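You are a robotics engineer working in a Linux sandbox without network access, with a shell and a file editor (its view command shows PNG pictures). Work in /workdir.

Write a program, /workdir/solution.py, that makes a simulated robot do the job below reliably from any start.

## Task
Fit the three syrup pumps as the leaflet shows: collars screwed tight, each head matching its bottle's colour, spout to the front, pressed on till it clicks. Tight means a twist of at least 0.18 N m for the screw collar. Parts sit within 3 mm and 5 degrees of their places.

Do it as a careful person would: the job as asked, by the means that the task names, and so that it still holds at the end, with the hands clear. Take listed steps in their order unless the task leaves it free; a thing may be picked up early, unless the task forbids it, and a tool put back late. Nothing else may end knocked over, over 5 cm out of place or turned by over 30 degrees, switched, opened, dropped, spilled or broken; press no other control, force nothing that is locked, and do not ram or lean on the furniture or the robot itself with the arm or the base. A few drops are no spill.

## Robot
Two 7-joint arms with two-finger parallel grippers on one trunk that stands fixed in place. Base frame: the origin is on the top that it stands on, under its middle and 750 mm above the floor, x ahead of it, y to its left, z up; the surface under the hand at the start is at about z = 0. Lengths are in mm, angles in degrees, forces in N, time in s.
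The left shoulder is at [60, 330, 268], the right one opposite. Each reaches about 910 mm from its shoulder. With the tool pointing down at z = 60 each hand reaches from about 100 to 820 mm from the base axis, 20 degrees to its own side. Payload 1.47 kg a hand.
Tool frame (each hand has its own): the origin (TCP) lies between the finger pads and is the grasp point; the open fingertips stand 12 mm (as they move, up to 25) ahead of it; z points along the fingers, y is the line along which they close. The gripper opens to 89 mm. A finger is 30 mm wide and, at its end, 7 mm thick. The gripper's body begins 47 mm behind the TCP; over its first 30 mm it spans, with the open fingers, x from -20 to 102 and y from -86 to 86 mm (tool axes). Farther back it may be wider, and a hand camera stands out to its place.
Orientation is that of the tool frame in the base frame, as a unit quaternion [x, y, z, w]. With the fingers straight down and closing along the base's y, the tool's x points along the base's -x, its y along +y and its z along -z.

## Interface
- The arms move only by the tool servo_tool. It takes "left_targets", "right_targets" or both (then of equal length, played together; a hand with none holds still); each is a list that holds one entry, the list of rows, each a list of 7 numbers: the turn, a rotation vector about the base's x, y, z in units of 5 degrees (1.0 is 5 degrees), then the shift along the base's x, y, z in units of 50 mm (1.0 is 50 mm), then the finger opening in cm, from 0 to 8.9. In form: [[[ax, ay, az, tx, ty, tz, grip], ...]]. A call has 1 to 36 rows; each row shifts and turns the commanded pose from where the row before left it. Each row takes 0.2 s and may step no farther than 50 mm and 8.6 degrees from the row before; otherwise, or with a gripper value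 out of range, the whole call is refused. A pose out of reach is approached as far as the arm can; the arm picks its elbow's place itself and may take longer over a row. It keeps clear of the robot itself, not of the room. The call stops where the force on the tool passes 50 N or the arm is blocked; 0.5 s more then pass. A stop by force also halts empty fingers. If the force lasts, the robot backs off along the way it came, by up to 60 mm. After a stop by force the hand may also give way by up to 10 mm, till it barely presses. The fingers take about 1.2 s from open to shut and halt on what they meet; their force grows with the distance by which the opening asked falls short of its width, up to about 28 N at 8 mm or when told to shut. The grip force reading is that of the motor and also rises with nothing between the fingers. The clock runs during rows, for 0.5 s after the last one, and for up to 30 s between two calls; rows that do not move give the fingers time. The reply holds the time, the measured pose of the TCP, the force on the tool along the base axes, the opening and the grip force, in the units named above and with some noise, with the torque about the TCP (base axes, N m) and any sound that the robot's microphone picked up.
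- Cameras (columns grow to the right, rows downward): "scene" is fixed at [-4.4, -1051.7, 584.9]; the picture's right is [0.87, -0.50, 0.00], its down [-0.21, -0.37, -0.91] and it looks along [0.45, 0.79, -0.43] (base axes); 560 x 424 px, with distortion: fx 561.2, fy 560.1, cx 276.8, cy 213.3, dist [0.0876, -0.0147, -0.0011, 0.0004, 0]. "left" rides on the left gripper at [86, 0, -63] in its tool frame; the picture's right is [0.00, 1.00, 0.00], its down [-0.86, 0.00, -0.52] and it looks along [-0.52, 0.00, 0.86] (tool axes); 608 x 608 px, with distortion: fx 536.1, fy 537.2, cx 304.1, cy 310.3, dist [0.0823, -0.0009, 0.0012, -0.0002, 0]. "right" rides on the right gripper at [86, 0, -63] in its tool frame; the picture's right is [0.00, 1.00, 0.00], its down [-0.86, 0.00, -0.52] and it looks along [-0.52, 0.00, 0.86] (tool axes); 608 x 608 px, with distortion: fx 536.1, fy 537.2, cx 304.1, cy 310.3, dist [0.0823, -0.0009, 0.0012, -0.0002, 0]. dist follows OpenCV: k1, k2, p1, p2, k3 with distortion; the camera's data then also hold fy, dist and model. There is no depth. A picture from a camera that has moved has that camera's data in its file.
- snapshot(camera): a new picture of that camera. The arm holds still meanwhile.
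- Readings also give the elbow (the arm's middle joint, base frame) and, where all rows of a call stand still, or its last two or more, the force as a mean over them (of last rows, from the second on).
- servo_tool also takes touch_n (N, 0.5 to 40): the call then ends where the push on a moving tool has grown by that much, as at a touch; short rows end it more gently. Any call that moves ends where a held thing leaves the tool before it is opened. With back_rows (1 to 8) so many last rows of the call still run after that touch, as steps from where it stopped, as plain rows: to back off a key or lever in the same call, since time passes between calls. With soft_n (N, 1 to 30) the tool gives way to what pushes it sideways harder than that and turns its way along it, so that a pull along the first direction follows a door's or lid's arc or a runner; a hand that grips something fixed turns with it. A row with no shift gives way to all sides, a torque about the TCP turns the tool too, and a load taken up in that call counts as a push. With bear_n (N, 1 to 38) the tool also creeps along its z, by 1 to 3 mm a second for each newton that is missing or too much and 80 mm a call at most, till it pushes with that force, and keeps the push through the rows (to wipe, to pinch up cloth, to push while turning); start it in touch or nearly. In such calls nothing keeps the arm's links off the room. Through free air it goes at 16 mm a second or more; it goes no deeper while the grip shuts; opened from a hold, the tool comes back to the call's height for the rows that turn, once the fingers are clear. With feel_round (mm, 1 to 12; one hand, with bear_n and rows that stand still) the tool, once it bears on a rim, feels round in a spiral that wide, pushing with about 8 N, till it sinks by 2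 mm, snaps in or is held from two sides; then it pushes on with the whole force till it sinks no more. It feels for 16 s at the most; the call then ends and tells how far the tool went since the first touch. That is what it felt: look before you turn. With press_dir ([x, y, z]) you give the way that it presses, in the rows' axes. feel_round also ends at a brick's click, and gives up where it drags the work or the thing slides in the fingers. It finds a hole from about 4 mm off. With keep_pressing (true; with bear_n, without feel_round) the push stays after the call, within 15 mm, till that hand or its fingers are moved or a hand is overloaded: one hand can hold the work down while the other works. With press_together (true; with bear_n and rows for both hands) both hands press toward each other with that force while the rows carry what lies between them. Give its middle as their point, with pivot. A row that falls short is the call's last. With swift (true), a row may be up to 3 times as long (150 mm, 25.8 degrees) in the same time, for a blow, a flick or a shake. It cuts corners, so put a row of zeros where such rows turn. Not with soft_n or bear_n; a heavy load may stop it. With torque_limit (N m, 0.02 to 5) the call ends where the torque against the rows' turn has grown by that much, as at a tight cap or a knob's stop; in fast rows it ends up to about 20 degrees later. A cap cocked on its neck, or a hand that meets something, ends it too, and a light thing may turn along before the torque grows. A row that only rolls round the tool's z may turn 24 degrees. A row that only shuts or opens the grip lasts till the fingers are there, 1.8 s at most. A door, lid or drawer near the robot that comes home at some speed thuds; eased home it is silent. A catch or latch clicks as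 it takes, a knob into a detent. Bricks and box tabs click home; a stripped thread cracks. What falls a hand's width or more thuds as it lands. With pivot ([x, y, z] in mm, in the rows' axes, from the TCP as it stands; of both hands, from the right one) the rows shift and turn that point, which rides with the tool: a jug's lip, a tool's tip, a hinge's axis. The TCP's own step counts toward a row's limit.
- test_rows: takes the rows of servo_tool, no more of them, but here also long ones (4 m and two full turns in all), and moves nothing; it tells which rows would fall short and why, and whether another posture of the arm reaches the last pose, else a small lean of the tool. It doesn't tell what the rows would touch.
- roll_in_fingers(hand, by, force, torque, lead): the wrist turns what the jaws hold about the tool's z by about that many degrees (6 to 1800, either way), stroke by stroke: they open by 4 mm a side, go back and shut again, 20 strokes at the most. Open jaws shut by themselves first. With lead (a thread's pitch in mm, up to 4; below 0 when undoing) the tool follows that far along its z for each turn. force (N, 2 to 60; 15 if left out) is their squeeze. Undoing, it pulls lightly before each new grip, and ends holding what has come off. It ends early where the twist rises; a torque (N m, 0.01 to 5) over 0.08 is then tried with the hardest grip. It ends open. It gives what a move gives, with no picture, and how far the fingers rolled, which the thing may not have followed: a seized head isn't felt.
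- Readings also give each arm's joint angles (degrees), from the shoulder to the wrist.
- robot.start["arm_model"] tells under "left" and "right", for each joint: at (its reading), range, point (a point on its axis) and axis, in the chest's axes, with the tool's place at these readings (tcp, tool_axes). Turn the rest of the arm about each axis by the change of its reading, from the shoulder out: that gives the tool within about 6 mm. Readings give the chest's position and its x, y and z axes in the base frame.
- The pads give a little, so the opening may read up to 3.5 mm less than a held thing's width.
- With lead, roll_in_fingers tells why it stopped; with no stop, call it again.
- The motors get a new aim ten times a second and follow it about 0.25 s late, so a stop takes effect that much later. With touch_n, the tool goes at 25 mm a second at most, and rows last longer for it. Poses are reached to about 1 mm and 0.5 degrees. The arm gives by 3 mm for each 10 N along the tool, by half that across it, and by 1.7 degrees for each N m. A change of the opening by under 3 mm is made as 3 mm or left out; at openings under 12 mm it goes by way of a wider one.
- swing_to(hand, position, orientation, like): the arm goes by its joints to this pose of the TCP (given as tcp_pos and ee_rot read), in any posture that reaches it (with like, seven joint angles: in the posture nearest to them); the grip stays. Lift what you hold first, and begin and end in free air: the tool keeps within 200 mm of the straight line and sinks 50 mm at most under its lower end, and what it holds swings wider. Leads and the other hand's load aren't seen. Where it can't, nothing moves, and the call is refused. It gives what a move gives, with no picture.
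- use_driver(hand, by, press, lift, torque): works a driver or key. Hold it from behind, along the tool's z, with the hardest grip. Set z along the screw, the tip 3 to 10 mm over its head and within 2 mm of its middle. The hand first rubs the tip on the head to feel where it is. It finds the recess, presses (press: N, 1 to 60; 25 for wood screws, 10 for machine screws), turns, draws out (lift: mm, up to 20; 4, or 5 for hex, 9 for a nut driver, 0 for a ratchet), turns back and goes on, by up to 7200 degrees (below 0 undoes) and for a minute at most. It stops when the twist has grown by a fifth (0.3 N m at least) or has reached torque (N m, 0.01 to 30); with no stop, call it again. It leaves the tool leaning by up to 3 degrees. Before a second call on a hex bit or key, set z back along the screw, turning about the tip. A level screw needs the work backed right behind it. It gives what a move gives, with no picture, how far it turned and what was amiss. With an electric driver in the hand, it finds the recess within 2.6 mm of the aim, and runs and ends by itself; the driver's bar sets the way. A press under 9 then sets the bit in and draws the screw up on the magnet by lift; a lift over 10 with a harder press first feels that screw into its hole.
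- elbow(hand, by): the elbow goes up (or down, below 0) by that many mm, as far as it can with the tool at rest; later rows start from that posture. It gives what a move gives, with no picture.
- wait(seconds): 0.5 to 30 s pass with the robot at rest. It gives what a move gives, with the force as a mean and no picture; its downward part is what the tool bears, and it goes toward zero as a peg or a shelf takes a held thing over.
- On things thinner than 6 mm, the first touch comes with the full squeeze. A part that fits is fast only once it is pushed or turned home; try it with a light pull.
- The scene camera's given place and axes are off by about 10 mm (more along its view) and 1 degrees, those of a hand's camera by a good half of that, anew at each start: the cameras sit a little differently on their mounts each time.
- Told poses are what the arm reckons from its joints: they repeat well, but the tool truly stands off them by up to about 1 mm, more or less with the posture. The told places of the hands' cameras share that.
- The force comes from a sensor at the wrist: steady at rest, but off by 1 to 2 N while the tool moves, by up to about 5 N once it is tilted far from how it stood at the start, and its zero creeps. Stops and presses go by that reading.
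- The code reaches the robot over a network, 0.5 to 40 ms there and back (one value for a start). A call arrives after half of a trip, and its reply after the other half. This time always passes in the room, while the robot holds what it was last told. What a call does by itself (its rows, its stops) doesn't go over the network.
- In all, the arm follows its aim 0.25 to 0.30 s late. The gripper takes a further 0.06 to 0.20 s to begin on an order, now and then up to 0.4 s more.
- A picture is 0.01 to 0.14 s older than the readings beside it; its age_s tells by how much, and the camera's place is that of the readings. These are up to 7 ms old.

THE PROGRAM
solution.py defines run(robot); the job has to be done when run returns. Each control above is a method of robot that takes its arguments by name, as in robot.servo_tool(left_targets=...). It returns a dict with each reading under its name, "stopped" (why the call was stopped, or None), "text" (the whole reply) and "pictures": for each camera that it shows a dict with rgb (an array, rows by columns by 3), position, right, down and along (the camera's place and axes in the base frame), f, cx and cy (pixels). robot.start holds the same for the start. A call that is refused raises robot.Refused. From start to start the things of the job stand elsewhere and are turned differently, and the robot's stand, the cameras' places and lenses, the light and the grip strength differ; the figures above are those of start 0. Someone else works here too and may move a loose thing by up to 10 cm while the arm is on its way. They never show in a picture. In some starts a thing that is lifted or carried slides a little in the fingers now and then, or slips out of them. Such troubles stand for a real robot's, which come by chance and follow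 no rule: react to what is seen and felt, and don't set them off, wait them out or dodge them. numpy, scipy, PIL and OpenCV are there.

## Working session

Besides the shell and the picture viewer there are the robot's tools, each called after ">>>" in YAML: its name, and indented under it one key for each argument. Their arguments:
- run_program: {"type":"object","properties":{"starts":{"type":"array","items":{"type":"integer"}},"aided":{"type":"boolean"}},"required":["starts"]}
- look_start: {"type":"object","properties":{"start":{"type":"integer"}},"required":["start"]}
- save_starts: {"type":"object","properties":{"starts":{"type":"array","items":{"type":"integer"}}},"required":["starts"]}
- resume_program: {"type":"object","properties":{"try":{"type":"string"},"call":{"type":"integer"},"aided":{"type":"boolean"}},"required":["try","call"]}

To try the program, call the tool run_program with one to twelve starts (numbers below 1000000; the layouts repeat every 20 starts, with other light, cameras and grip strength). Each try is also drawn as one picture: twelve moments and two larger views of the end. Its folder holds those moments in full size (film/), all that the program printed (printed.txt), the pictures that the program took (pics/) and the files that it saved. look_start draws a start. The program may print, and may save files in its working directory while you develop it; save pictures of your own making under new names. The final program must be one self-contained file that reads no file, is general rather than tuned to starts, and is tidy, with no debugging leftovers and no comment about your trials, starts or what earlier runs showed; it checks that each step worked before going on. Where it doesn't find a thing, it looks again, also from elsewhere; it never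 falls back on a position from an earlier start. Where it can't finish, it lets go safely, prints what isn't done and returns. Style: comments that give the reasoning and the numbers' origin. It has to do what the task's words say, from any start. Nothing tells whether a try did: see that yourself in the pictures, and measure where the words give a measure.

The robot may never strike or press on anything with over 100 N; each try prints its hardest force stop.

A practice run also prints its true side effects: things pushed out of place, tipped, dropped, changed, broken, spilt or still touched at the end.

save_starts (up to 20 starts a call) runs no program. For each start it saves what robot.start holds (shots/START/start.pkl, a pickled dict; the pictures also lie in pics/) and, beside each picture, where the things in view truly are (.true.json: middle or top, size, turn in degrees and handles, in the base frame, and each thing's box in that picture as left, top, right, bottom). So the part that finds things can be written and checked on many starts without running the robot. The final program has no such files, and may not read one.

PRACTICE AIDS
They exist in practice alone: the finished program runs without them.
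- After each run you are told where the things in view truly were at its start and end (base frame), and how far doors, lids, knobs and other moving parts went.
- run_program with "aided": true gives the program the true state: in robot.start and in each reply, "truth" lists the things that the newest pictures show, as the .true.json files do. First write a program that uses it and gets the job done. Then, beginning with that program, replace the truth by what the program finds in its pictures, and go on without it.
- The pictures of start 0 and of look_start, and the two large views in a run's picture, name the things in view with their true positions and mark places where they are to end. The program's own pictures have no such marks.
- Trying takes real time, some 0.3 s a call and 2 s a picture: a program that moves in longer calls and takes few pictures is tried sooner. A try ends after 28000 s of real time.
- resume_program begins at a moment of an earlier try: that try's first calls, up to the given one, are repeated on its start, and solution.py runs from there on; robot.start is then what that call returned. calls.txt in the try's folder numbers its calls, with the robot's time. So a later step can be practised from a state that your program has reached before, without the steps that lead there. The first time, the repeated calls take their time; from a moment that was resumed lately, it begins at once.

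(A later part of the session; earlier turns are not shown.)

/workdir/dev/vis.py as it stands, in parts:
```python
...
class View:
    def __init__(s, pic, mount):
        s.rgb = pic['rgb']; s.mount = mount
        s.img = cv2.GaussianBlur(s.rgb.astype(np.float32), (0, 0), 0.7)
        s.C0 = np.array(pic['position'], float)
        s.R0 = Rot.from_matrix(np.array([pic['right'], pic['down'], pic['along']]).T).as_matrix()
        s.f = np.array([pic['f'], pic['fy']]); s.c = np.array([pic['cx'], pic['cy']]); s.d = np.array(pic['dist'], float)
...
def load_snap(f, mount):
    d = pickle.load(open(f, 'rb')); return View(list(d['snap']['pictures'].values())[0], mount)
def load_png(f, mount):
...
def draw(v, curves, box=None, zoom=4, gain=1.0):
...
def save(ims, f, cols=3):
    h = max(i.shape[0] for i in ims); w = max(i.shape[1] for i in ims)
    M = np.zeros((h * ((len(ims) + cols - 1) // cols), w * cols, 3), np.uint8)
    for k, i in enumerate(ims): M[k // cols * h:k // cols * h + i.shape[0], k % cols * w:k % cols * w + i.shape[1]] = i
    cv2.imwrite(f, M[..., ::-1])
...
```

View /workdir/dev/m.png

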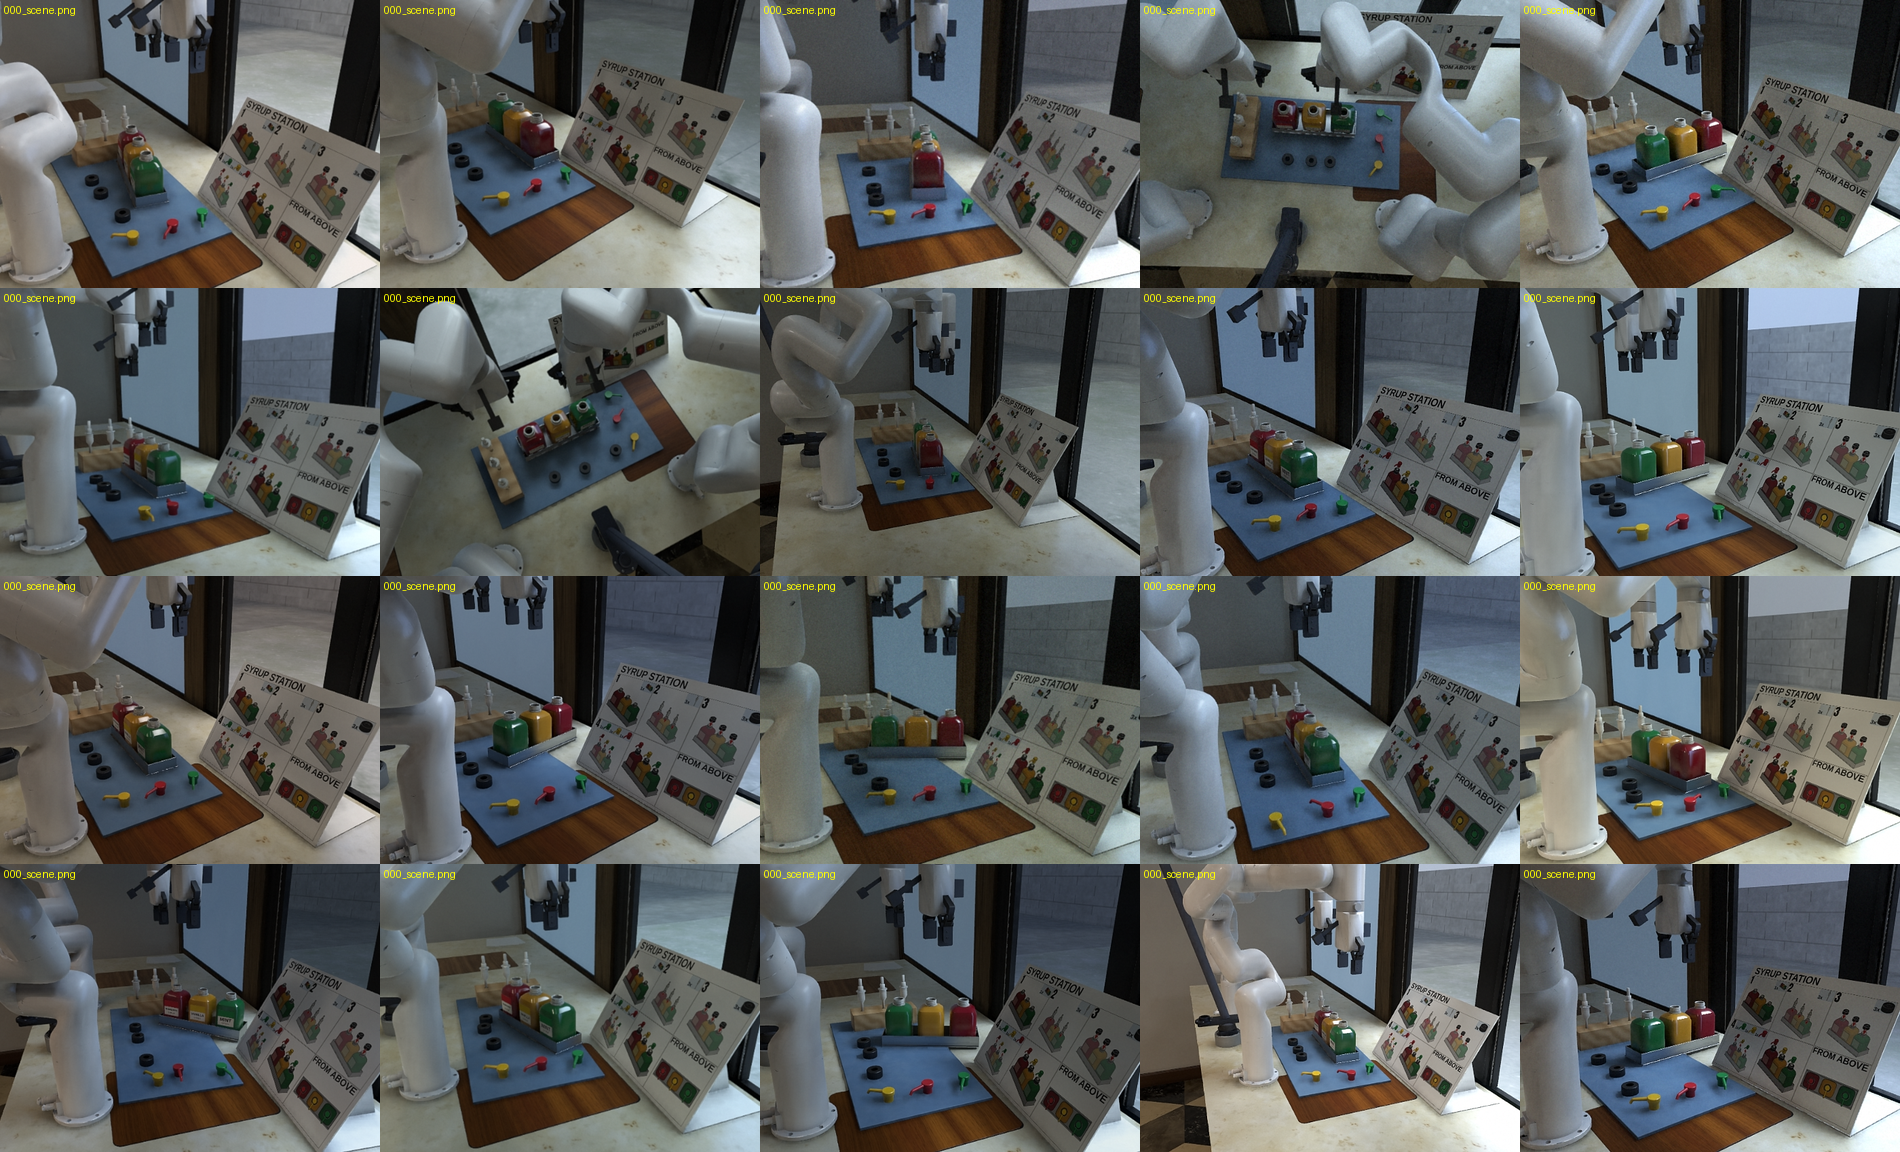

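```bash
mkdir -p /workdir/dev/src; cd /workdir/dev/src; cat > a_geometry.py <<'E'
"""Fit three syrup pumps in the leaflet's order: pumps in, collars tight, heads clicked on.

Lengths are in mm, angles in degrees, forces in N. A pose is a 4 x 4 matrix, in the base
frame unless its name says otherwise. Things are found in the hand cameras' pictures by
fitting the edges of their known shapes, and every step is checked by feel and by sight.
"""
import itertools

import cv2
import numpy as np
from numpy.linalg import inv, norm
from scipy.ndimage import map_coordinates, maximum_filter
from scipy.optimize import least_squares
from scipy.spatial.transform import Rotation


class Trouble(Exception):
    """A step did not work; the text says what was seen or felt."""


# ---------------------------------------------------------------- geometry

def unit(v):
    return v / np.maximum(norm(v, axis=-1, keepdims=True), 1e-9)


def wrap(angle):
    return (angle + 180) % 360 - 180


def pose(at=(0, 0, 0), turn=(0, 0, 0)):
    """The pose with this position and this rotation vector."""
    T = np.eye(4)
    T[:3, :3] = cv2.Rodrigues(np.radians(np.array(turn, float)))[0]
    T[:3, 3] = at
    return T


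def up(height):
    return pose((0, 0, height))


def spin(angle):
    return pose(turn=(0, 0, angle))


def carry(T, points):
    return np.asarray(points, float) @ T[:3, :3].T + T[:3, 3]


def turn_of(T):
    return Rotation.from_matrix(T[:3, :3]).as_rotvec(degrees=True)


def bearing(v):
    return np.degrees(np.arctan2(v[1], v[0]))


def circle(count):
    a = np.arange(count) * 2 * np.pi / count
    return np.c_[np.cos(a), np.sin(a), np.zeros(count)]


def downward(yaw, lean=0):
    """The tool pointing down; its camera faces the bearing `yaw` and its fingers lean that way."""
    return spin(yaw) @ pose(turn=(0, 180 - lean, 0))


E
cat > b_shapes.py <<'E'
# ---------------------------------------------------------------- the things' shapes

class Lathe:
    """A round body about the z axis of `frame`.

    `outline` gives (radius, height) from the bottom up; `rims` are the circles that show as edges.
    """

    def __init__(self, outline, rims=(), frame=np.eye(4)):
        self.outline, self.rims, self.frame = np.array(outline, float), rims, frame

    def hides(self, points):
        x, y, z = np.moveaxis(carry(inv(self.frame), points), -1, 0)
        radius = np.interp(z, self.outline[:, 1], self.outline[:, 0], left=0, right=0)
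        return np.hypot(x, y) < radius - 0.25

    def edges(self, eye):
        """Points about 1.5 mm apart on the rims and the silhouette, each with its edge's direction."""
        eye = carry(inv(self.frame), eye)
        points, ways = [np.empty((0, 3))], [np.empty((0, 3))]
        for radius, height in self.rims:
            ring = circle(int(4 * radius) + 8)
            points.append(ring * radius + (0, 0, height))
            ways.append(np.cross((0, 0, 1), ring))
        for (r0, h0), (r1, h1) in zip(self.outline, self.outline[1:]):
            if h1 - h0 < 3:
                continue
            # The line of sight grazes a cone this far round from the eye's side.
            graze = (r0 + (r1 - r0) * (eye[2] - h0) / (h1 - h0)) / max(norm(eye[:2]), 1e-6)
            for side in (-1, 1) if abs(graze) < 1 else ():
                a = np.arctan2(eye[1], eye[0]) + side * np.arccos(graze)
                low, high = (np.array([r * np.cos(a), r * np.sin(a), h]) for r, h in ((r0, h0), (r1, h1)))
                line = np.linspace(low, high, int((h1 - h0) / 1.5) + 2)[1:-1]
                points.append(line)
                ways.append(np.tile(unit(high - low), (len(line), 1)))
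        return carry(self.frame, np.vstack(points)), np.vstack(ways) @ self.frame[:3, :3].T


def placed(shape, T):
    """A shape is a list of lathes; this is the same shape, moved."""
    return [Lathe(body.outline, body.rims, T @ body.frame) for body in shape]


# The parts' dimensions, as measured in close pictures. Origins: the centre of the neck's rim, of
# the underside of the pump's flange, and of the collar's and the head's top. The spout runs along x.
NECK = [Lathe([(15, -12), (15, 0)], [(12.2, 0), (14.8, 0)])]
PUMP_TOP = [Lathe([(15, 0), (15, 2.5), (8, 2.5), (8, 16.5), (6.5, 18.5), (5, 18.5), (5, 41.3), (4.4, 42)],
                  [(15, 2.3), (7.8, 17), (4.8, 41.6)])]
PUMP = PUMP_TOP + [Lathe([(4, -118), (4, -40), (11.4, -28), (11.4, 0)])]
COLLAR = [Lathe([(19.5, -20), (19.5, -0.7), (18.8, 0)], [(19.4, -0.4), (8.6, 0), (19.5, -20)])]
HEAD = [Lathe([(11, -26), (11, -13), (14, -9), (14, -0.8), (13.3, 0)], [(13.8, -0.4), (11, -26)]),
        Lathe([(4, 12), (3.2, 44)], frame=pose((0, 0, -4.3), (0, 90, 0)))]


E
cat > c_view.py <<'E'
# ---------------------------------------------------------------- seeing

def edge_field(rgb):
    """Each pixel's edge as a complex number: near 1 in size on an edge, at twice its normal's angle.

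    Doubling the angle drops the edge's polarity. Dividing by the strongest gradient nearby, and by
    the picture's own grain, makes faint and strong edges count alike in any light.
    """
    smooth = cv2.GaussianBlur(rgb, (0, 0), 0.8)
    gradient = cv2.Scharr(smooth, -1, 1, 0, scale=1 / 32) + 1j * cv2.Scharr(smooth, -1, 0, 1, scale=1 / 32)
    power = (abs(gradient) ** 2).sum(-1)
    grain = np.percentile(power[power > 0], 35) if power.any() else 1
    return (gradient ** 2).sum(-1) / (cv2.dilate(power, np.ones((3, 3))) + 10 * grain + 1)


def sample(image, pixels):
    return map_coordinates(image, [pixels[..., 1], pixels[..., 0]], order=1)


class View:
    """One picture of a hand's camera. `mount` (shift, turn) corrects that camera's told pose."""

    def __init__(self, picture, mount, opening):
        self.rgb = picture['rgb'].astype(np.float32)
        self.field = edge_field(self.rgb)
        self.told = pose(picture['position'])
        axes = np.array([picture['right'], picture['down'], picture['along']]).T
        self.told[:3, :3] = Rotation.from_matrix(axes).as_matrix()
        self.tool = self.told @ inv(CAMERA)
        self.focal = np.array([picture['f'], picture['fy']])
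        self.middle = np.array([picture['cx'], picture['cy']])
        self.lens = picture['dist']
        self.mount, self.opening = mount, opening

    @property
    def camera(self):
        return self.told @ pose(self.mount[:3], self.mount[3:])

    def project(self, points):
        x, y, z = np.moveaxis(carry(inv(self.camera), points), -1, 0)
        x, y = (np.clip(a / np.maximum(z, 1e-3), -2, 2) for a in (x, y))
        k1, k2, p1, p2, k3 = self.lens
        rr = x * x + y * y
        k = 1 + rr * (k1 + rr * (k2 + rr * k3))
        bent = (x * k + 2 * p1 * x * y + p2 * (rr + 2 * x * x), y * k + 2 * p2 * x * y + p1 * (rr + 2 * y * y))
        return np.stack(bent, -1) * self.focal + self.middle

    def shows(self, points):
        """Which points lie in the picture and not behind a finger."""
        pixels = self.project(points)
        inside = ((pixels > 3) & (pixels < np.array(self.rgb.shape[1::-1]) - 4)).all(-1)
        eye = carry(inv(self.tool), self.camera[:3, 3])
        sight = carry(inv(self.tool), points) - eye + 1e-9
        for low, high in finger_boxes(self.opening):
            a, b = (low - eye) / sight, (high - eye) / sight
            inside &= np.minimum(a, b).max(-1) > np.minimum(np.maximum(a, b).min(-1), 1)
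        return inside

    def colour(self, points):
        """The median red, green and blue at these points."""
        pixels = self.project(points)
        return np.array([np.median(sample(self.rgb[..., c], pixels)) for c in range(3)])

    def edges(self, shape, T, cover=()):
        """The edge points that this view shows of `shape` at T (in its own frame), with their
        normals in the picture. `cover` is a further shape, in the same frame, that may hide them."""
        eye = carry(inv(T), self.camera[:3, 3])
        points, ways = (np.vstack(a) for a in zip(*(body.edges(eye) for body in shape)))
        sight = points[:, None] + unit(eye - points)[:, None] * np.arange(0.7, 70, 1.2)[:, None]
        seen = self.shows(carry(T, points))
        for body in [*shape, *cover]:
            seen &= ~body.hides(sight).any(-1)
        points, ways = points[seen], ways[seen]
        along = unit(self.project(carry(T, points + 0.1 * ways)) - self.project(carry(T, points)))
        return points, along[:, ::-1] * (1, -1)

    def nearest_edges(self, pixels, normals, reach):
        """How far along each normal an edge that runs the same way lies, and how clear it is (0 to 1)."""
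        steps = np.arange(-reach - 0.5, reach + 0.6, 0.5)
        field = sample(self.field, pixels[:, None] + steps[:, None] * normals[:, None])
        match = (field * ((normals @ (1, -1j)) ** 2)[:, None]).real
        before, at, after = match[:, :-2], match[:, 1:-1], match[:, 2:]
        peaks = np.where((at >= before) & (at > after), at, 0).clip(0)
        best = np.arange(len(pixels)), (peaks * np.exp(-(steps[1:-1] / reach) ** 2)).argmax(-1)
        between = (after - before)[best] / np.maximum((2 * at - before - after)[best], 1e-6) / 4
        return steps[1:-1][best[1]] + between.clip(-0.25, 0.25), peaks[best]

    def rings(self, height, radii):
        """Where level, concentric circles lie at this height: centres, the clearest first."""
        (x0, x1), (y0, y1) = WORK_AREA
        grid = np.stack(np.meshgrid(np.arange(x0, x1), np.arange(y0, y1), [height]), -1)[:, :, 0].astype(float)
        pixels = self.project(grid).astype(np.float32)
        field = edge_field(cv2.remap(self.rgb, pixels, None, cv2.INTER_LINEAR))
        offset = np.add.outer(1j * np.arange(-22, 23), np.arange(-22, 23))
        band = sum(np.exp(-((abs(offset) - r) / 0.8) ** 2) for r in radii)
        kernel = band * np.exp(2j * np.angle(offset)) / band.sum()
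        score = cv2.filter2D(field.real, -1, kernel.real) + cv2.filter2D(field.imag, -1, kernel.imag)
        peaks = (score == maximum_filter(score, 15)) & (score > 0.15)
        return grid[peaks][np.argsort(-score[peaks])][:12]


def refine(shape, T, views, leeway, cover=()):
    """Fit the shape's edges to the pictures' edges, starting from the pose T.

    `leeway` tells how far T may be off: three shifts and three turns in its own frame, 0 for not at all.
    Returns the pose, and the share of the shape's edges that the pictures bear out.
    """
    leeway, step = np.array(leeway, float), np.zeros(6)

    def moved(step):
        return T @ pose(*(step * leeway).reshape(2, 3))

    for reach in (4, 3, 2, 1.5, 1.5):
        now = moved(step)
        slopes, gaps, clarity = [], [], []
        for view in views:
            points, normals = view.edges(shape, now, cover)
            pixels = view.project(carry(now, points))
            gap, clear = view.nearest_edges(pixels, normals, reach)
            slopes.append(np.array([((view.project(carry(moved(step + d), points)) - pixels) * normals).sum(-1)
                                    for d in np.eye(6) / 100]).T * 100)
            gaps.append(gap)
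            clarity.append(clear)
        slopes, gaps, clarity = np.vstack(slopes), np.concatenate(gaps), np.concatenate(clarity)
        if len(gaps) < 20:
            return T, 0.0
        change = np.zeros(6)
        for _ in range(4):
            # Neighbouring points err alike, so each counts as if it were good to only 2 pixels.
            weight = clarity / (1 + (3 * (gaps - slopes @ change) / reach) ** 2) / 2 ** 2
            change = np.linalg.solve(slopes.T * weight @ slopes + np.eye(6), slopes.T * weight @ gaps - step)
        step += change
    return moved(step), float(np.mean((clarity > 0.2) & (abs(gaps - slopes @ change) < 1.1)))


E
cat > /workdir/dev/tv.py <<'E'
import sys,pickle,json,glob,os
sys.path.insert(0,'/workdir/dev')
exec(''.join(open(f'/workdir/dev/src/{n}.py').read() for n in 'a_geometry b_shapes c_view'.split()))
from vis import draw,save
np.set_printoptions(precision=2,suppress=True,linewidth=200)
WORK_AREA=((100,700),(-650,450))
CAMERA=pose((86,0,-63)); CAMERA[:3,:3]=np.array([[0,1,0],[-0.8549,0,-0.5188],[-0.5188,0,0.8549]]).T
def tip(w): return 12 + np.sqrt(55**2 - (w / 2 - 8.94)**2) - 42.04
def finger_boxes(w):
    t=tip(w); out=[]
    for s in(-1,1):
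        for th,z1 in((7,t),(13,t-10)):
            y=sorted((s*w/2,s*(w/2+th))); out.append((np.array([-15,y[0],-47]),np.array([15,y[1],z1])))
    return out
def snap(f,m):
    d=pickle.load(open(f,'rb')); return View(list(d['snap']['pictures'].values())[0],m,d['last']['right_gripper_width'])
def over(v,shape,T,cover=(),gain=1.3):
    P,n=v.edges(shape,T,cover); uv=v.project(carry(T,P)); g,c=v.nearest_edges(uv,n,1.5); ok=(c>.2)&(abs(g)<1.1)
    return draw(v,[(uv[ok],(0,255,0)),(uv[~ok],(255,0,255))],gain=gain)
E
cd /workdir/dev; cat > t4.py <<'E'
exec(open('tv.py').read())
import time
m=np.load('m004.npy')
names='over1 over2 over3 head1 head2 col1 col2 neck1 neck2 neck3 pump1 pump2 pump3'.split()
V={n:snap(f'../runs/004_start0/snap_{n}.pkl',m) for n in names}
d=pickle.load(open('../runs/004_start0/snap_over1.pkl','rb'))
T=pose(d['last']['right_tcp_pos'],Rotation.from_quat(d['last']['right_ee_rot']).as_rotvec(degrees=True)); print(inv(T)@V['over1'].told)
for n in names[:3]:
    v=V[n]
    for k,sh,z,r,dz in(('neck',NECK,143,(12.2,),0),('collar',COLLAR,28,(19.3,8.6),0),('head',HEAD[:1],34,(13.7,),0),('pump',PUMP,132.3,(15,),-2.3)):
        t=time.time(); R=v.rings(z,r); t1=time.time()-t
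        out=[]
        for c in R:
            T,s=refine(sh,pose(c)@up(dz),[v],(3,3,0,0,0,0)); out.append(f'{T[:2,3]} {s:.2f}')
        print(n,k,f'{t1:.2f} {time.time()-t:.2f}',*out,sep=' | ')
E
python3 t4.py
```

```text
[[  0.    -0.86  -0.52  86.44]
 [  1.     0.     0.     0.55]
 [  0.    -0.52   0.86 -63.42]
 [  0.     0.     0.     1.  ]]
over1 | neck | 0.19 0.29 | [390.79 -27.76] 0.89 | [ 373.55 -121.33] 0.94 | [ 356.53 -214.84] 0.91 | [ 254.94 -326.91] 0.42 | [ 332.39 -330.71] 0.32 | [ 264.68 -244.08] 0.47 | [ 248.63 -148.1 ] 0.37 | [248.32 -86.52] 0.34 | [256.65 -92.48] 0.34 | [ 399.46 -327.21] 0.27 | [ 351.86 -166.15] 0.27 | [ 538.24 -239.97] 0.22
over1 | collar | 0.14 0.27 | [ 246.43 -149.63] 1.00 | [ 260.98 -276.74] 0.84 | [245.96 -69.65] 0.90 | [ 399.88 -111.68] 0.73 | [421.96   8.23] 0.73 | [ 377.85 -231.81] 0.74 | [415.29  -0.9 ] 0.55 | [ 248.01 -371.43] 0.33 | [234.7  -69.58] 0.43 | [ 342.73 -381.17] 0.38 | [ 417.63 -362.95] 0.42 | [ 353.58 -377.66] 0.33
over1 | head | 0.13 0.24 | [ 248.92 -374.76] 0.96 | [ 347.9  -379.33] 0.98 | [ 433.23 -373.95] 0.92 | [ 372.77 -227.68] 0.69 | [ 396.14 -113.09] 0.58 | [422.19   5.28] 0.48 | [ 260.04 -280.79] 0.37 | [ 524.47 -315.45] 0.47 | [ 413.33 -356.92] 0.51 | [240.28 -69.59] 0.53 | [ 243.3 -154.4] 0.44 | [421.84 -95.04] 0.36
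over1 | pump | 0.15 0.33 | [ 264.94 -252.92] 0.32 | [ 374.9  -118.26] 0.23 | [ 355.17 -218.16] 0.32 | [393.97 -21.74] 0.23 | [ 252.28 -150.71] 0.33 | [251.92 -86.33] 0.31 | [ 251.84 -330.32] 0.16 | [340.53  81.05] 0.56 | [ 542.01 -304.99] 0.22 | [ 466.71 -307.17] 0.15 | [539.9   73.61] 0.17 | [ 390.74 -324.52] 0.13
over2 | neck | 0.13 0.23 | [390.95 -27.94] 0.93 | [ 373.76 -121.4 ] 0.88 | [ 356.62 -214.61] 0.94 | [409.95  80.13] 0.66 | [ 247.85 -130.35] 0.40 | [248.39 -69.68] 0.32 | [ 386.18 -295.7 ] 0.50 | [ 268.04 -226.7 ] 0.39 | [270.56  80.2 ] 0.50 | [340.62  80.21] 0.48 | [ 344.55 -134.81] 0.32 | [256.46  36.32] 0.34
over2 | collar | 0.14 0.27 | [246.36 -69.78] 1.00 | [ 261.27 -276.87] 0.85 | [ 246.83 -149.83] 0.80 | [422.27 -12.84] 0.74 | [ 378.2  -252.74] 0.73 | [ 400.18 -132.96] 0.67 | [268.48 120.84] 0.56 | [355.69 121.02] 0.53 | [ 374.42 -243.45] 0.43 | [ 256.54 -267.26] 0.41 | [442.67 121.16] 0.43 | [235.87 -65.55] 0.37
over2 | head | 0.14 0.24 | [415.09 -16.27] 0.70 | [ 393.19 -130.66] 0.61 | [ 373.23 -244.16] 0.54 | [352.13 122.81] 0.62 | [ 265.84 -278.3 ] 0.46 | [ 244.08 -153.85] 0.37 | [ 416.06 -352.97] 0.41 | [241.21 -67.27] 0.48 | [273.07 119.01] 0.54 | [250.39 -65.57] 0.42 | [ 471.53 -333.44] 0.78 | [263.46 119.94] 0.60
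over2 | pump | 0.13 0.31 | [ 265.09 -238.05] 0.26 | [392.06 -25.  ] 0.23 | [340.75  80.73] 0.58 | [ 357.63 -218.49] 0.28 | [270.61  80.25] 0.59 | [ 371.57 -124.45] 0.30 | [252.34 -71.62] 0.33 | [ 253.4  -136.65] 0.39 | [410.84  81.04] 0.51 | [ 542.69 -231.03] 0.16 | [ 349.3  -137.01] 0.20 | [ 389.19 -297.69] 0.14
over3 | neck | 0.13 0.24 | [ 356.48 -214.74] 0.93 | [ 373.63 -121.57] 0.82 | [390.87 -28.24] 0.83 | [ 332.43 -352.71] 0.29 | [ 247.67 -173.61] 0.41 | [ 257.57 -269.78] 0.41 | [ 254.89 -348.55] 0.33 | [ 254.83 -178.9 ] 0.40 | [ 399.57 -349.14] 0.32 | [ 461.51 -338.65] 0.40 | [ 247.6  -112.37] 0.34 | [ 387.19 -343.52] 0.32
over3 | collar | 0.13 0.27 | [ 261.26 -276.76] 0.97 | [246.14 -70.01] 0.93 | [ 246.54 -149.83] 0.92 | [400.07 -83.12] 0.68 | [ 378.01 -202.94] 0.67 | [420.45  28.87] 0.52 | [393.86 -92.51] 0.51 | [422.55  39.93] 0.50 | [ 343.19 -379.76] 0.41 | [ 243.16 -375.48] 0.38 | [234.9  -68.08] 0.42 | [ 418.31 -365.56] 0.35
over3 | head | 0.13 0.24 | [ 249.11 -375.07] 0.79 | [ 348.18 -379.62] 0.91 | [ 433.61 -373.96] 0.95 | [ 372.88 -205.45] 0.68 | [397.52 -87.42] 0.47 | [422.17  31.41] 0.53 | [ 241.   -150.65] 0.48 | [ 256.18 -279.38] 0.44 | [243.8 -67.3] 0.31 | [ 605.26 -273.2 ] 0.33 | [ 266.12 -280.61] 0.55 | [ 414.37 -365.  ] 0.53
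over3 | pump | 0.13 0.32 | [ 376.39 -115.37] 0.21 | [ 265.8  -273.47] 0.52 | [ 356.36 -212.57] 0.28 | [ 252.66 -106.78] 0.19 | [ 252.63 -170.9 ] 0.29 | [390.29 -34.4 ] 0.22 | [393.59 -19.41] 0.22 | [ 252.77 -349.29] 0.21 | [ 541.7  -322.66] 0.12 | [ 452.31 -406.42] 0.09 | [ 330.49 -352.42] 0.23 | [ 392.28 -348.58] 0.23
```

```bash
cd /workdir/dev; cat > t5.py <<'E'
exec(open('tv.py').read())
m=np.load('m004.npy')
names='over1 over2 over3 head1 head2 col1 col2 neck1 neck2 neck3 pump1 pump2 pump3'.split()
V={n:snap(f'../runs/004_start0/snap_{n}.pkl',m) for n in names}
ims=[]
for sh,T,ns in((PUMP,pose((270.6,80.2,130)),('over2','pump1','pump2')),(PUMP,pose((340.6,80.7,130)),('pump1','pump2','pump3')),(NECK,pose((356.5,-214.8,143)),('neck1','neck2','neck3')),(HEAD,pose((348,-379.5,34),(0,0,-140)),('head1','head2')),(COLLAR,pose((261.1,-276.8,28)),('col2',))):
    for n in ns:
        T1,s=refine(sh,T,[V[n]],(3,3,0,2*(sh is PUMP),2*(sh is PUMP),10)); print(n,T1[:3,3],turn_of(T1),s); ims.append(over(V[n],sh,T1))
    T1,s=refine(sh,T,[V[n] for n in ns],(3,3,3,2,2,10)); print('all',T1[:3,3],turn_of(T1),s)
save([cv2.resize(i,(450,450),interpolation=cv2.INTER_AREA) for i in ims],'m.png',4)
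E
python3 t5.py
```

```text
over2 [270.45  80.41 130.  ] [ 0.55  0.61 -0.02] 0.6296296296296297
pump1 [271.62  80.84 130.  ] [ 0.36 -0.34 -0.11] 0.6098484848484849
pump2 [271.3   82.06 130.  ] [-0.28 -0.19 -0.02] 0.6270627062706271
all [270.94  80.1  131.28] [ 0.21 -0.22 -0.02] 0.6071428571428571
pump1 [341.98  81.15 130.  ] [ 0.17 -0.34 -0.06] 0.5757575757575758
pump2 [341.84  82.44 130.  ] [-0.34  0.    0.03] 0.5980066445182725
pump3 [342.24  83.51 130.  ] [-1.09  0.48 -0.03] 0.624561403508772
all [340.86  80.64 131.05] [ 0.23 -0.24  0.1 ] 0.5681818181818182
neck1 [ 356.56 -214.5   143.  ] [0.   0.   0.12] 0.6906474820143885
neck2 [ 356.38 -214.88  143.  ] [0.   0.   0.02] 0.8201438848920863
neck3 [ 355.83 -214.25  143.  ] [0.   0.   0.05] 0.6258992805755396
all [ 356.47 -214.67  142.81] [-1.38  1.24  0.09] 0.7338129496402878
head1 [ 347.96 -379.91   34.  ] [  -0.    -0.  -140.4] 0.8428571428571429
head2 [ 347.66 -379.72   34.  ] [  -0.     -0.   -139.94] 0.8608695652173913
all [ 347.42 -379.81   34.58] [   1.39   -0.54 -139.86] 0.9011857707509882
col2 [ 261.24 -276.73   28.  ] [0.   0.   0.16] 0.8601036269430051
all [ 262.26 -277.23   26.86] [0.75 1.46 0.04] 0.8704663212435233
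```

View /workdir/dev/m.png

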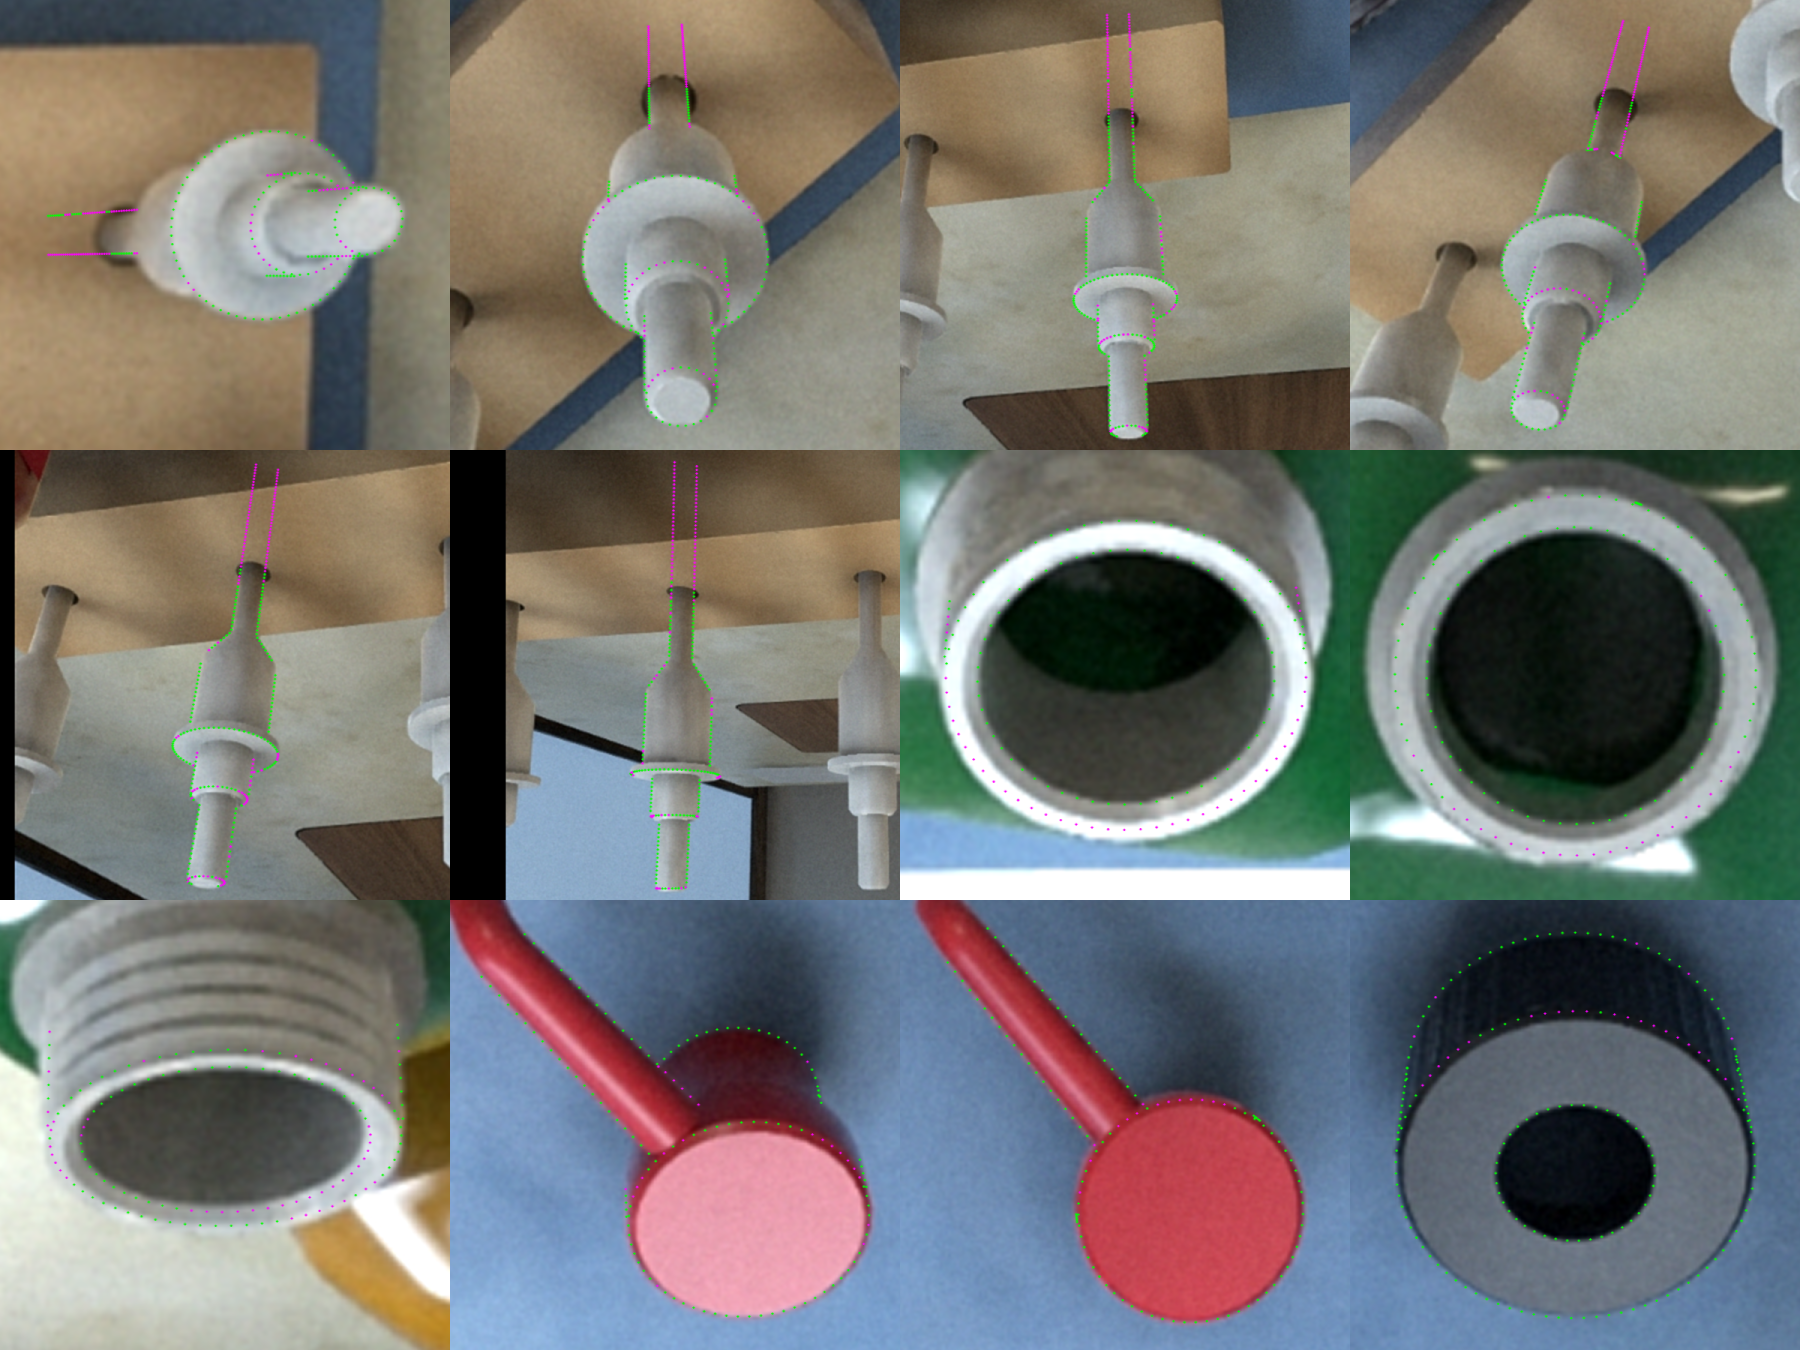

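```bash
cd /workdir/dev; python3 - <<'E'
s=open('src/b_shapes.py').read()
a=s.index('class Lathe'); b=s.index('def placed')
s=s[:a]+'''class Lathe:
    """A round body about the z axis of `frame`.

    `outline` gives (radius, height) from the bottom up. `rims` are the circles that show as edges
    even where they aren't on the silhouette: those that bound a flat top.
    """

    def __init__(self, outline, rims=(), frame=np.eye(4)):
        self.outline, self.rims, self.frame = np.array(outline, float), rims, frame

    def hides(self, points):
        x, y, z = np.moveaxis(carry(inv(self.frame), points), -1, 0)
        radius = np.interp(z, self.outline[:, 1], self.outline[:, 0], left=0, right=0)
        return np.hypot(x, y) < radius - 0.2

    def edges(self, eye):
        """Points about 1.5 mm apart on the rims and the silhouette, each with its edge's direction."""
        eye = carry(inv(self.frame), eye)
        points, ways = [], []

        def add_circle(radius, height, where=lambda ring: slice(None)):
            ring = circle(int(4 * radius) + 8)
            ring = ring[where(ring)]
            points.append(ring * radius + (0, 0, height))
            ways.append(np.cross((0, 0, 1), ring))

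        for rim in self.rims:
            add_circle(*rim)
        # A corner of the outline is on the silhouette where just one of its two faces is in sight.
        faces = np.vstack([(1, 0), np.diff(self.outline, axis=0), (-1, 0)])
        for (r, h), below, above in zip(self.outline, faces, faces[1:]):
            add_circle(r, h, lambda ring: np.not_equal(*(dh * (ring @ eye - r) > dr * (eye[2] - h)
                                                         for dr, dh in (below, above))))
        for (r0, h0), (r1, h1) in zip(self.outline, self.outline[1:]):
            if h1 - h0 < 3:
                continue
            # The line of sight grazes a cone this far round from the eye's side.
            graze = (r0 + (r1 - r0) * (eye[2] - h0) / (h1 - h0)) / max(norm(eye[:2]), 1e-6)
            for side in (-1, 1) if abs(graze) < 1 else ():
                a = np.arctan2(eye[1], eye[0]) + side * np.arccos(graze)
                low, high = (np.array([r * np.cos(a), r * np.sin(a), h]) for r, h in ((r0, h0), (r1, h1)))
                line = np.linspace(low, high, int((h1 - h0) / 1.5) + 2)[1:-1]
                points.append(line)
                ways.append(np.tile(unit(high - low), (len(line), 1)))
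        return carry(self.frame, np.vstack(points)), np.vstack(ways) @ self.frame[:3, :3].T


'''+s[b:]
open('src/b_shapes.py','w').write(s)
E
cat > t6.py <<'E'
exec(open('tv.py').read())
m=np.load('m004.npy')
names='over1 over2 over3 head1 head2 col1 col2 neck1 neck2 neck3 pump1 pump2 pump3'.split()
V={n:snap(f'../runs/004_start0/snap_{n}.pkl',m) for n in names}
def tune(make,p0,items,lee):
    p=np.array(p0,float); Ts=[T for T,_ in items]
    for it in range(6):
        reach=[3,2.5,2,2,1.5,1.5][it]; A=[];b=[];w=[]; sup=[]
        for k,(T0,ns) in enumerate(items):
            Ts[k],s=refine(make(*p),Ts[k],[V[n] for n in ns],lee); sup.append(s)
            for n in ns:
                v=V[n]; P,N=v.edges(make(*p),Ts[k]); uv=v.project(carry(Ts[k],P)); g,c=v.nearest_edges(uv,N,reach)
                J=np.zeros((len(P),len(p)+6*len(items))); eye=carry(inv(Ts[k]),v.camera[:3,3])
                from scipy.spatial import cKDTree
                for j in range(len(p)):
                    q=p.copy(); q[j]+=1e-4; Q=np.vstack([bd.edges(eye)[0] for bd in make(*q)]); d,i=cKDTree(Q).query(P)
                    J[:,j]=((v.project(carry(Ts[k],Q[i]))-uv)*N).sum(1)/1e-4*(d<.005)
                for j in range(6):
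                    d=np.zeros(6); d[j]=1e-3*lee[j]; J[:,len(p)+6*k+j]=((v.project(carry(Ts[k]@pose(d[:3],d[3:]),P))-uv)*N).sum(1)/1e-3
                A.append(J); b.append(g); w.append(c/(1+(3*g/reach)**2))
        A=np.vstack(A); b=np.concatenate(b); w=np.concatenate(w)
        H=A.T*w@A+np.eye(A.shape[1])*2; x=np.linalg.solve(H,A.T*w@b); p+=x[:len(p)]
    print(p,np.sqrt(np.diag(np.linalg.inv(H)))[:len(p)]*.5,sup,[ (T[:3,3],turn_of(T)) for T in Ts])
    return [over(V[n],make(*p),Ts[k]) for k,(T0,ns) in enumerate(items[:1]) for n in ns]
ims=[]
ims+=tune(lambda a,b,c,d,e,f:[Lathe([(e,f),(c,f+.6),(c,d),(b,0)],[(a,0),(b,0)])],(12.3,14.9,15.6,-1.5,18.2,-15.5),[(pose((356.5,-214.8,143)),('neck1','neck2','neck3','over1')),(pose((373.6,-121.4,143)),('neck1','neck2','neck3','over1'))],(3,3,1,.1,.1,0))
ims+=tune(lambda a,b,c,d,e:[Lathe([(c,e),(c,d),(b,0)],[(a,0),(b,0)])],(8.6,18.5,19.5,-1,-20),[(pose((261.1,-276.8,28)),('col1','col2','over1','over3'))],(3,3,1,.1,.1,0))
ims+=tune(lambda a,b,c,d,e,f,g,h,i:[Lathe([(d,-26),(d,e),(b,f),(b,c),(a,0)],[(a,0)]),Lathe([(g,12),(h,42)],frame=pose((0,0,i),(0,90,0)))],(13.2,14,-.8,11,-13,-9,4,3.2,-4.3),[(pose((348,-379.5,34),(0,0,-140)),('head1','head2','over1','over3')),(pose((433.4,-374,34),(0,0,-120)),('head1','head2','over1','over3'))],(3,3,1,.1,.1,5))
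ims+=tune(lambda a,b,c,d,e,f,g,h,i,j,k,l,m_:[Lathe([(i,-64),(i,j),(k,l),(k,0),(a,0),(a,b),(c,b),(c,d),(e,m_),(f,m_),(f,g),(h,42)],[(a,b),(h,42)])],(15,2.5,8,16.5,6.5,5,41,4,4,-40,11.4,-28,18.5),[(pose((270.8,80.2,130.5)),('pump1','pump2','over2')),(pose((340.8,80.7,130.5)),('pump1','pump2','pump3','over2'))],(3,3,2,1,1,0))
save([cv2.resize(i,(450,450),interpolation=cv2.INTER_AREA) for i in ims],'m.png',4)
E
python3 t6.py
```

```text
[ 12.12  15.14  15.27   0.15  18.14 -14.93] [0.02 0.02 0.02 0.04 0.02 0.05] [0.7959381044487428, 0.7515723270440252] [(array([ 356.47, -214.63,  143.62]), array([-0.03,  0.01,  0.  ])), (array([ 373.6 , -121.16,  143.24]), array([ 0.05, -0.03, -0.  ]))]
[  8.55  18.62  19.43  -0.75 -19.49] [0.02 0.02 0.02 0.1  0.14] [0.8905579399141631] [(array([ 261.38, -276.85,   27.84]), array([-0.02, -0.02, -0.  ]))]
[ 13.22  13.95  -1.8   10.98 -14.08  -8.14   3.92   3.21  -4.63] [0.02 0.03 0.17 0.04 0.24 0.18 0.04 0.03 0.08] [0.834419817470665, 0.8514056224899599] [(array([ 347.9 , -379.62,   34.41]), array([  -0.03,   -0.03, -140.12])), (array([ 432.93, -374.24,   34.62]), array([  -0.03,    0.01, -120.94]))]
[ 14.97   2.49   7.96  16.24   6.38   5.01  40.69   3.86   3.98 -39.98  11.32 -27.75  17.74] [0.02 0.04 0.03 0.14 0.24 0.02 0.13 0.04 0.03 0.16 0.02 0.13 0.15] [0.8044758539458187, 0.8095238095238095] [(array([270.98,  80.22, 131.03]), array([ 0.04, -0.15, -0.  ])), (array([340.89,  80.66, 130.85]), array([ 0.03, -0.09, -0.  ]))]
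```

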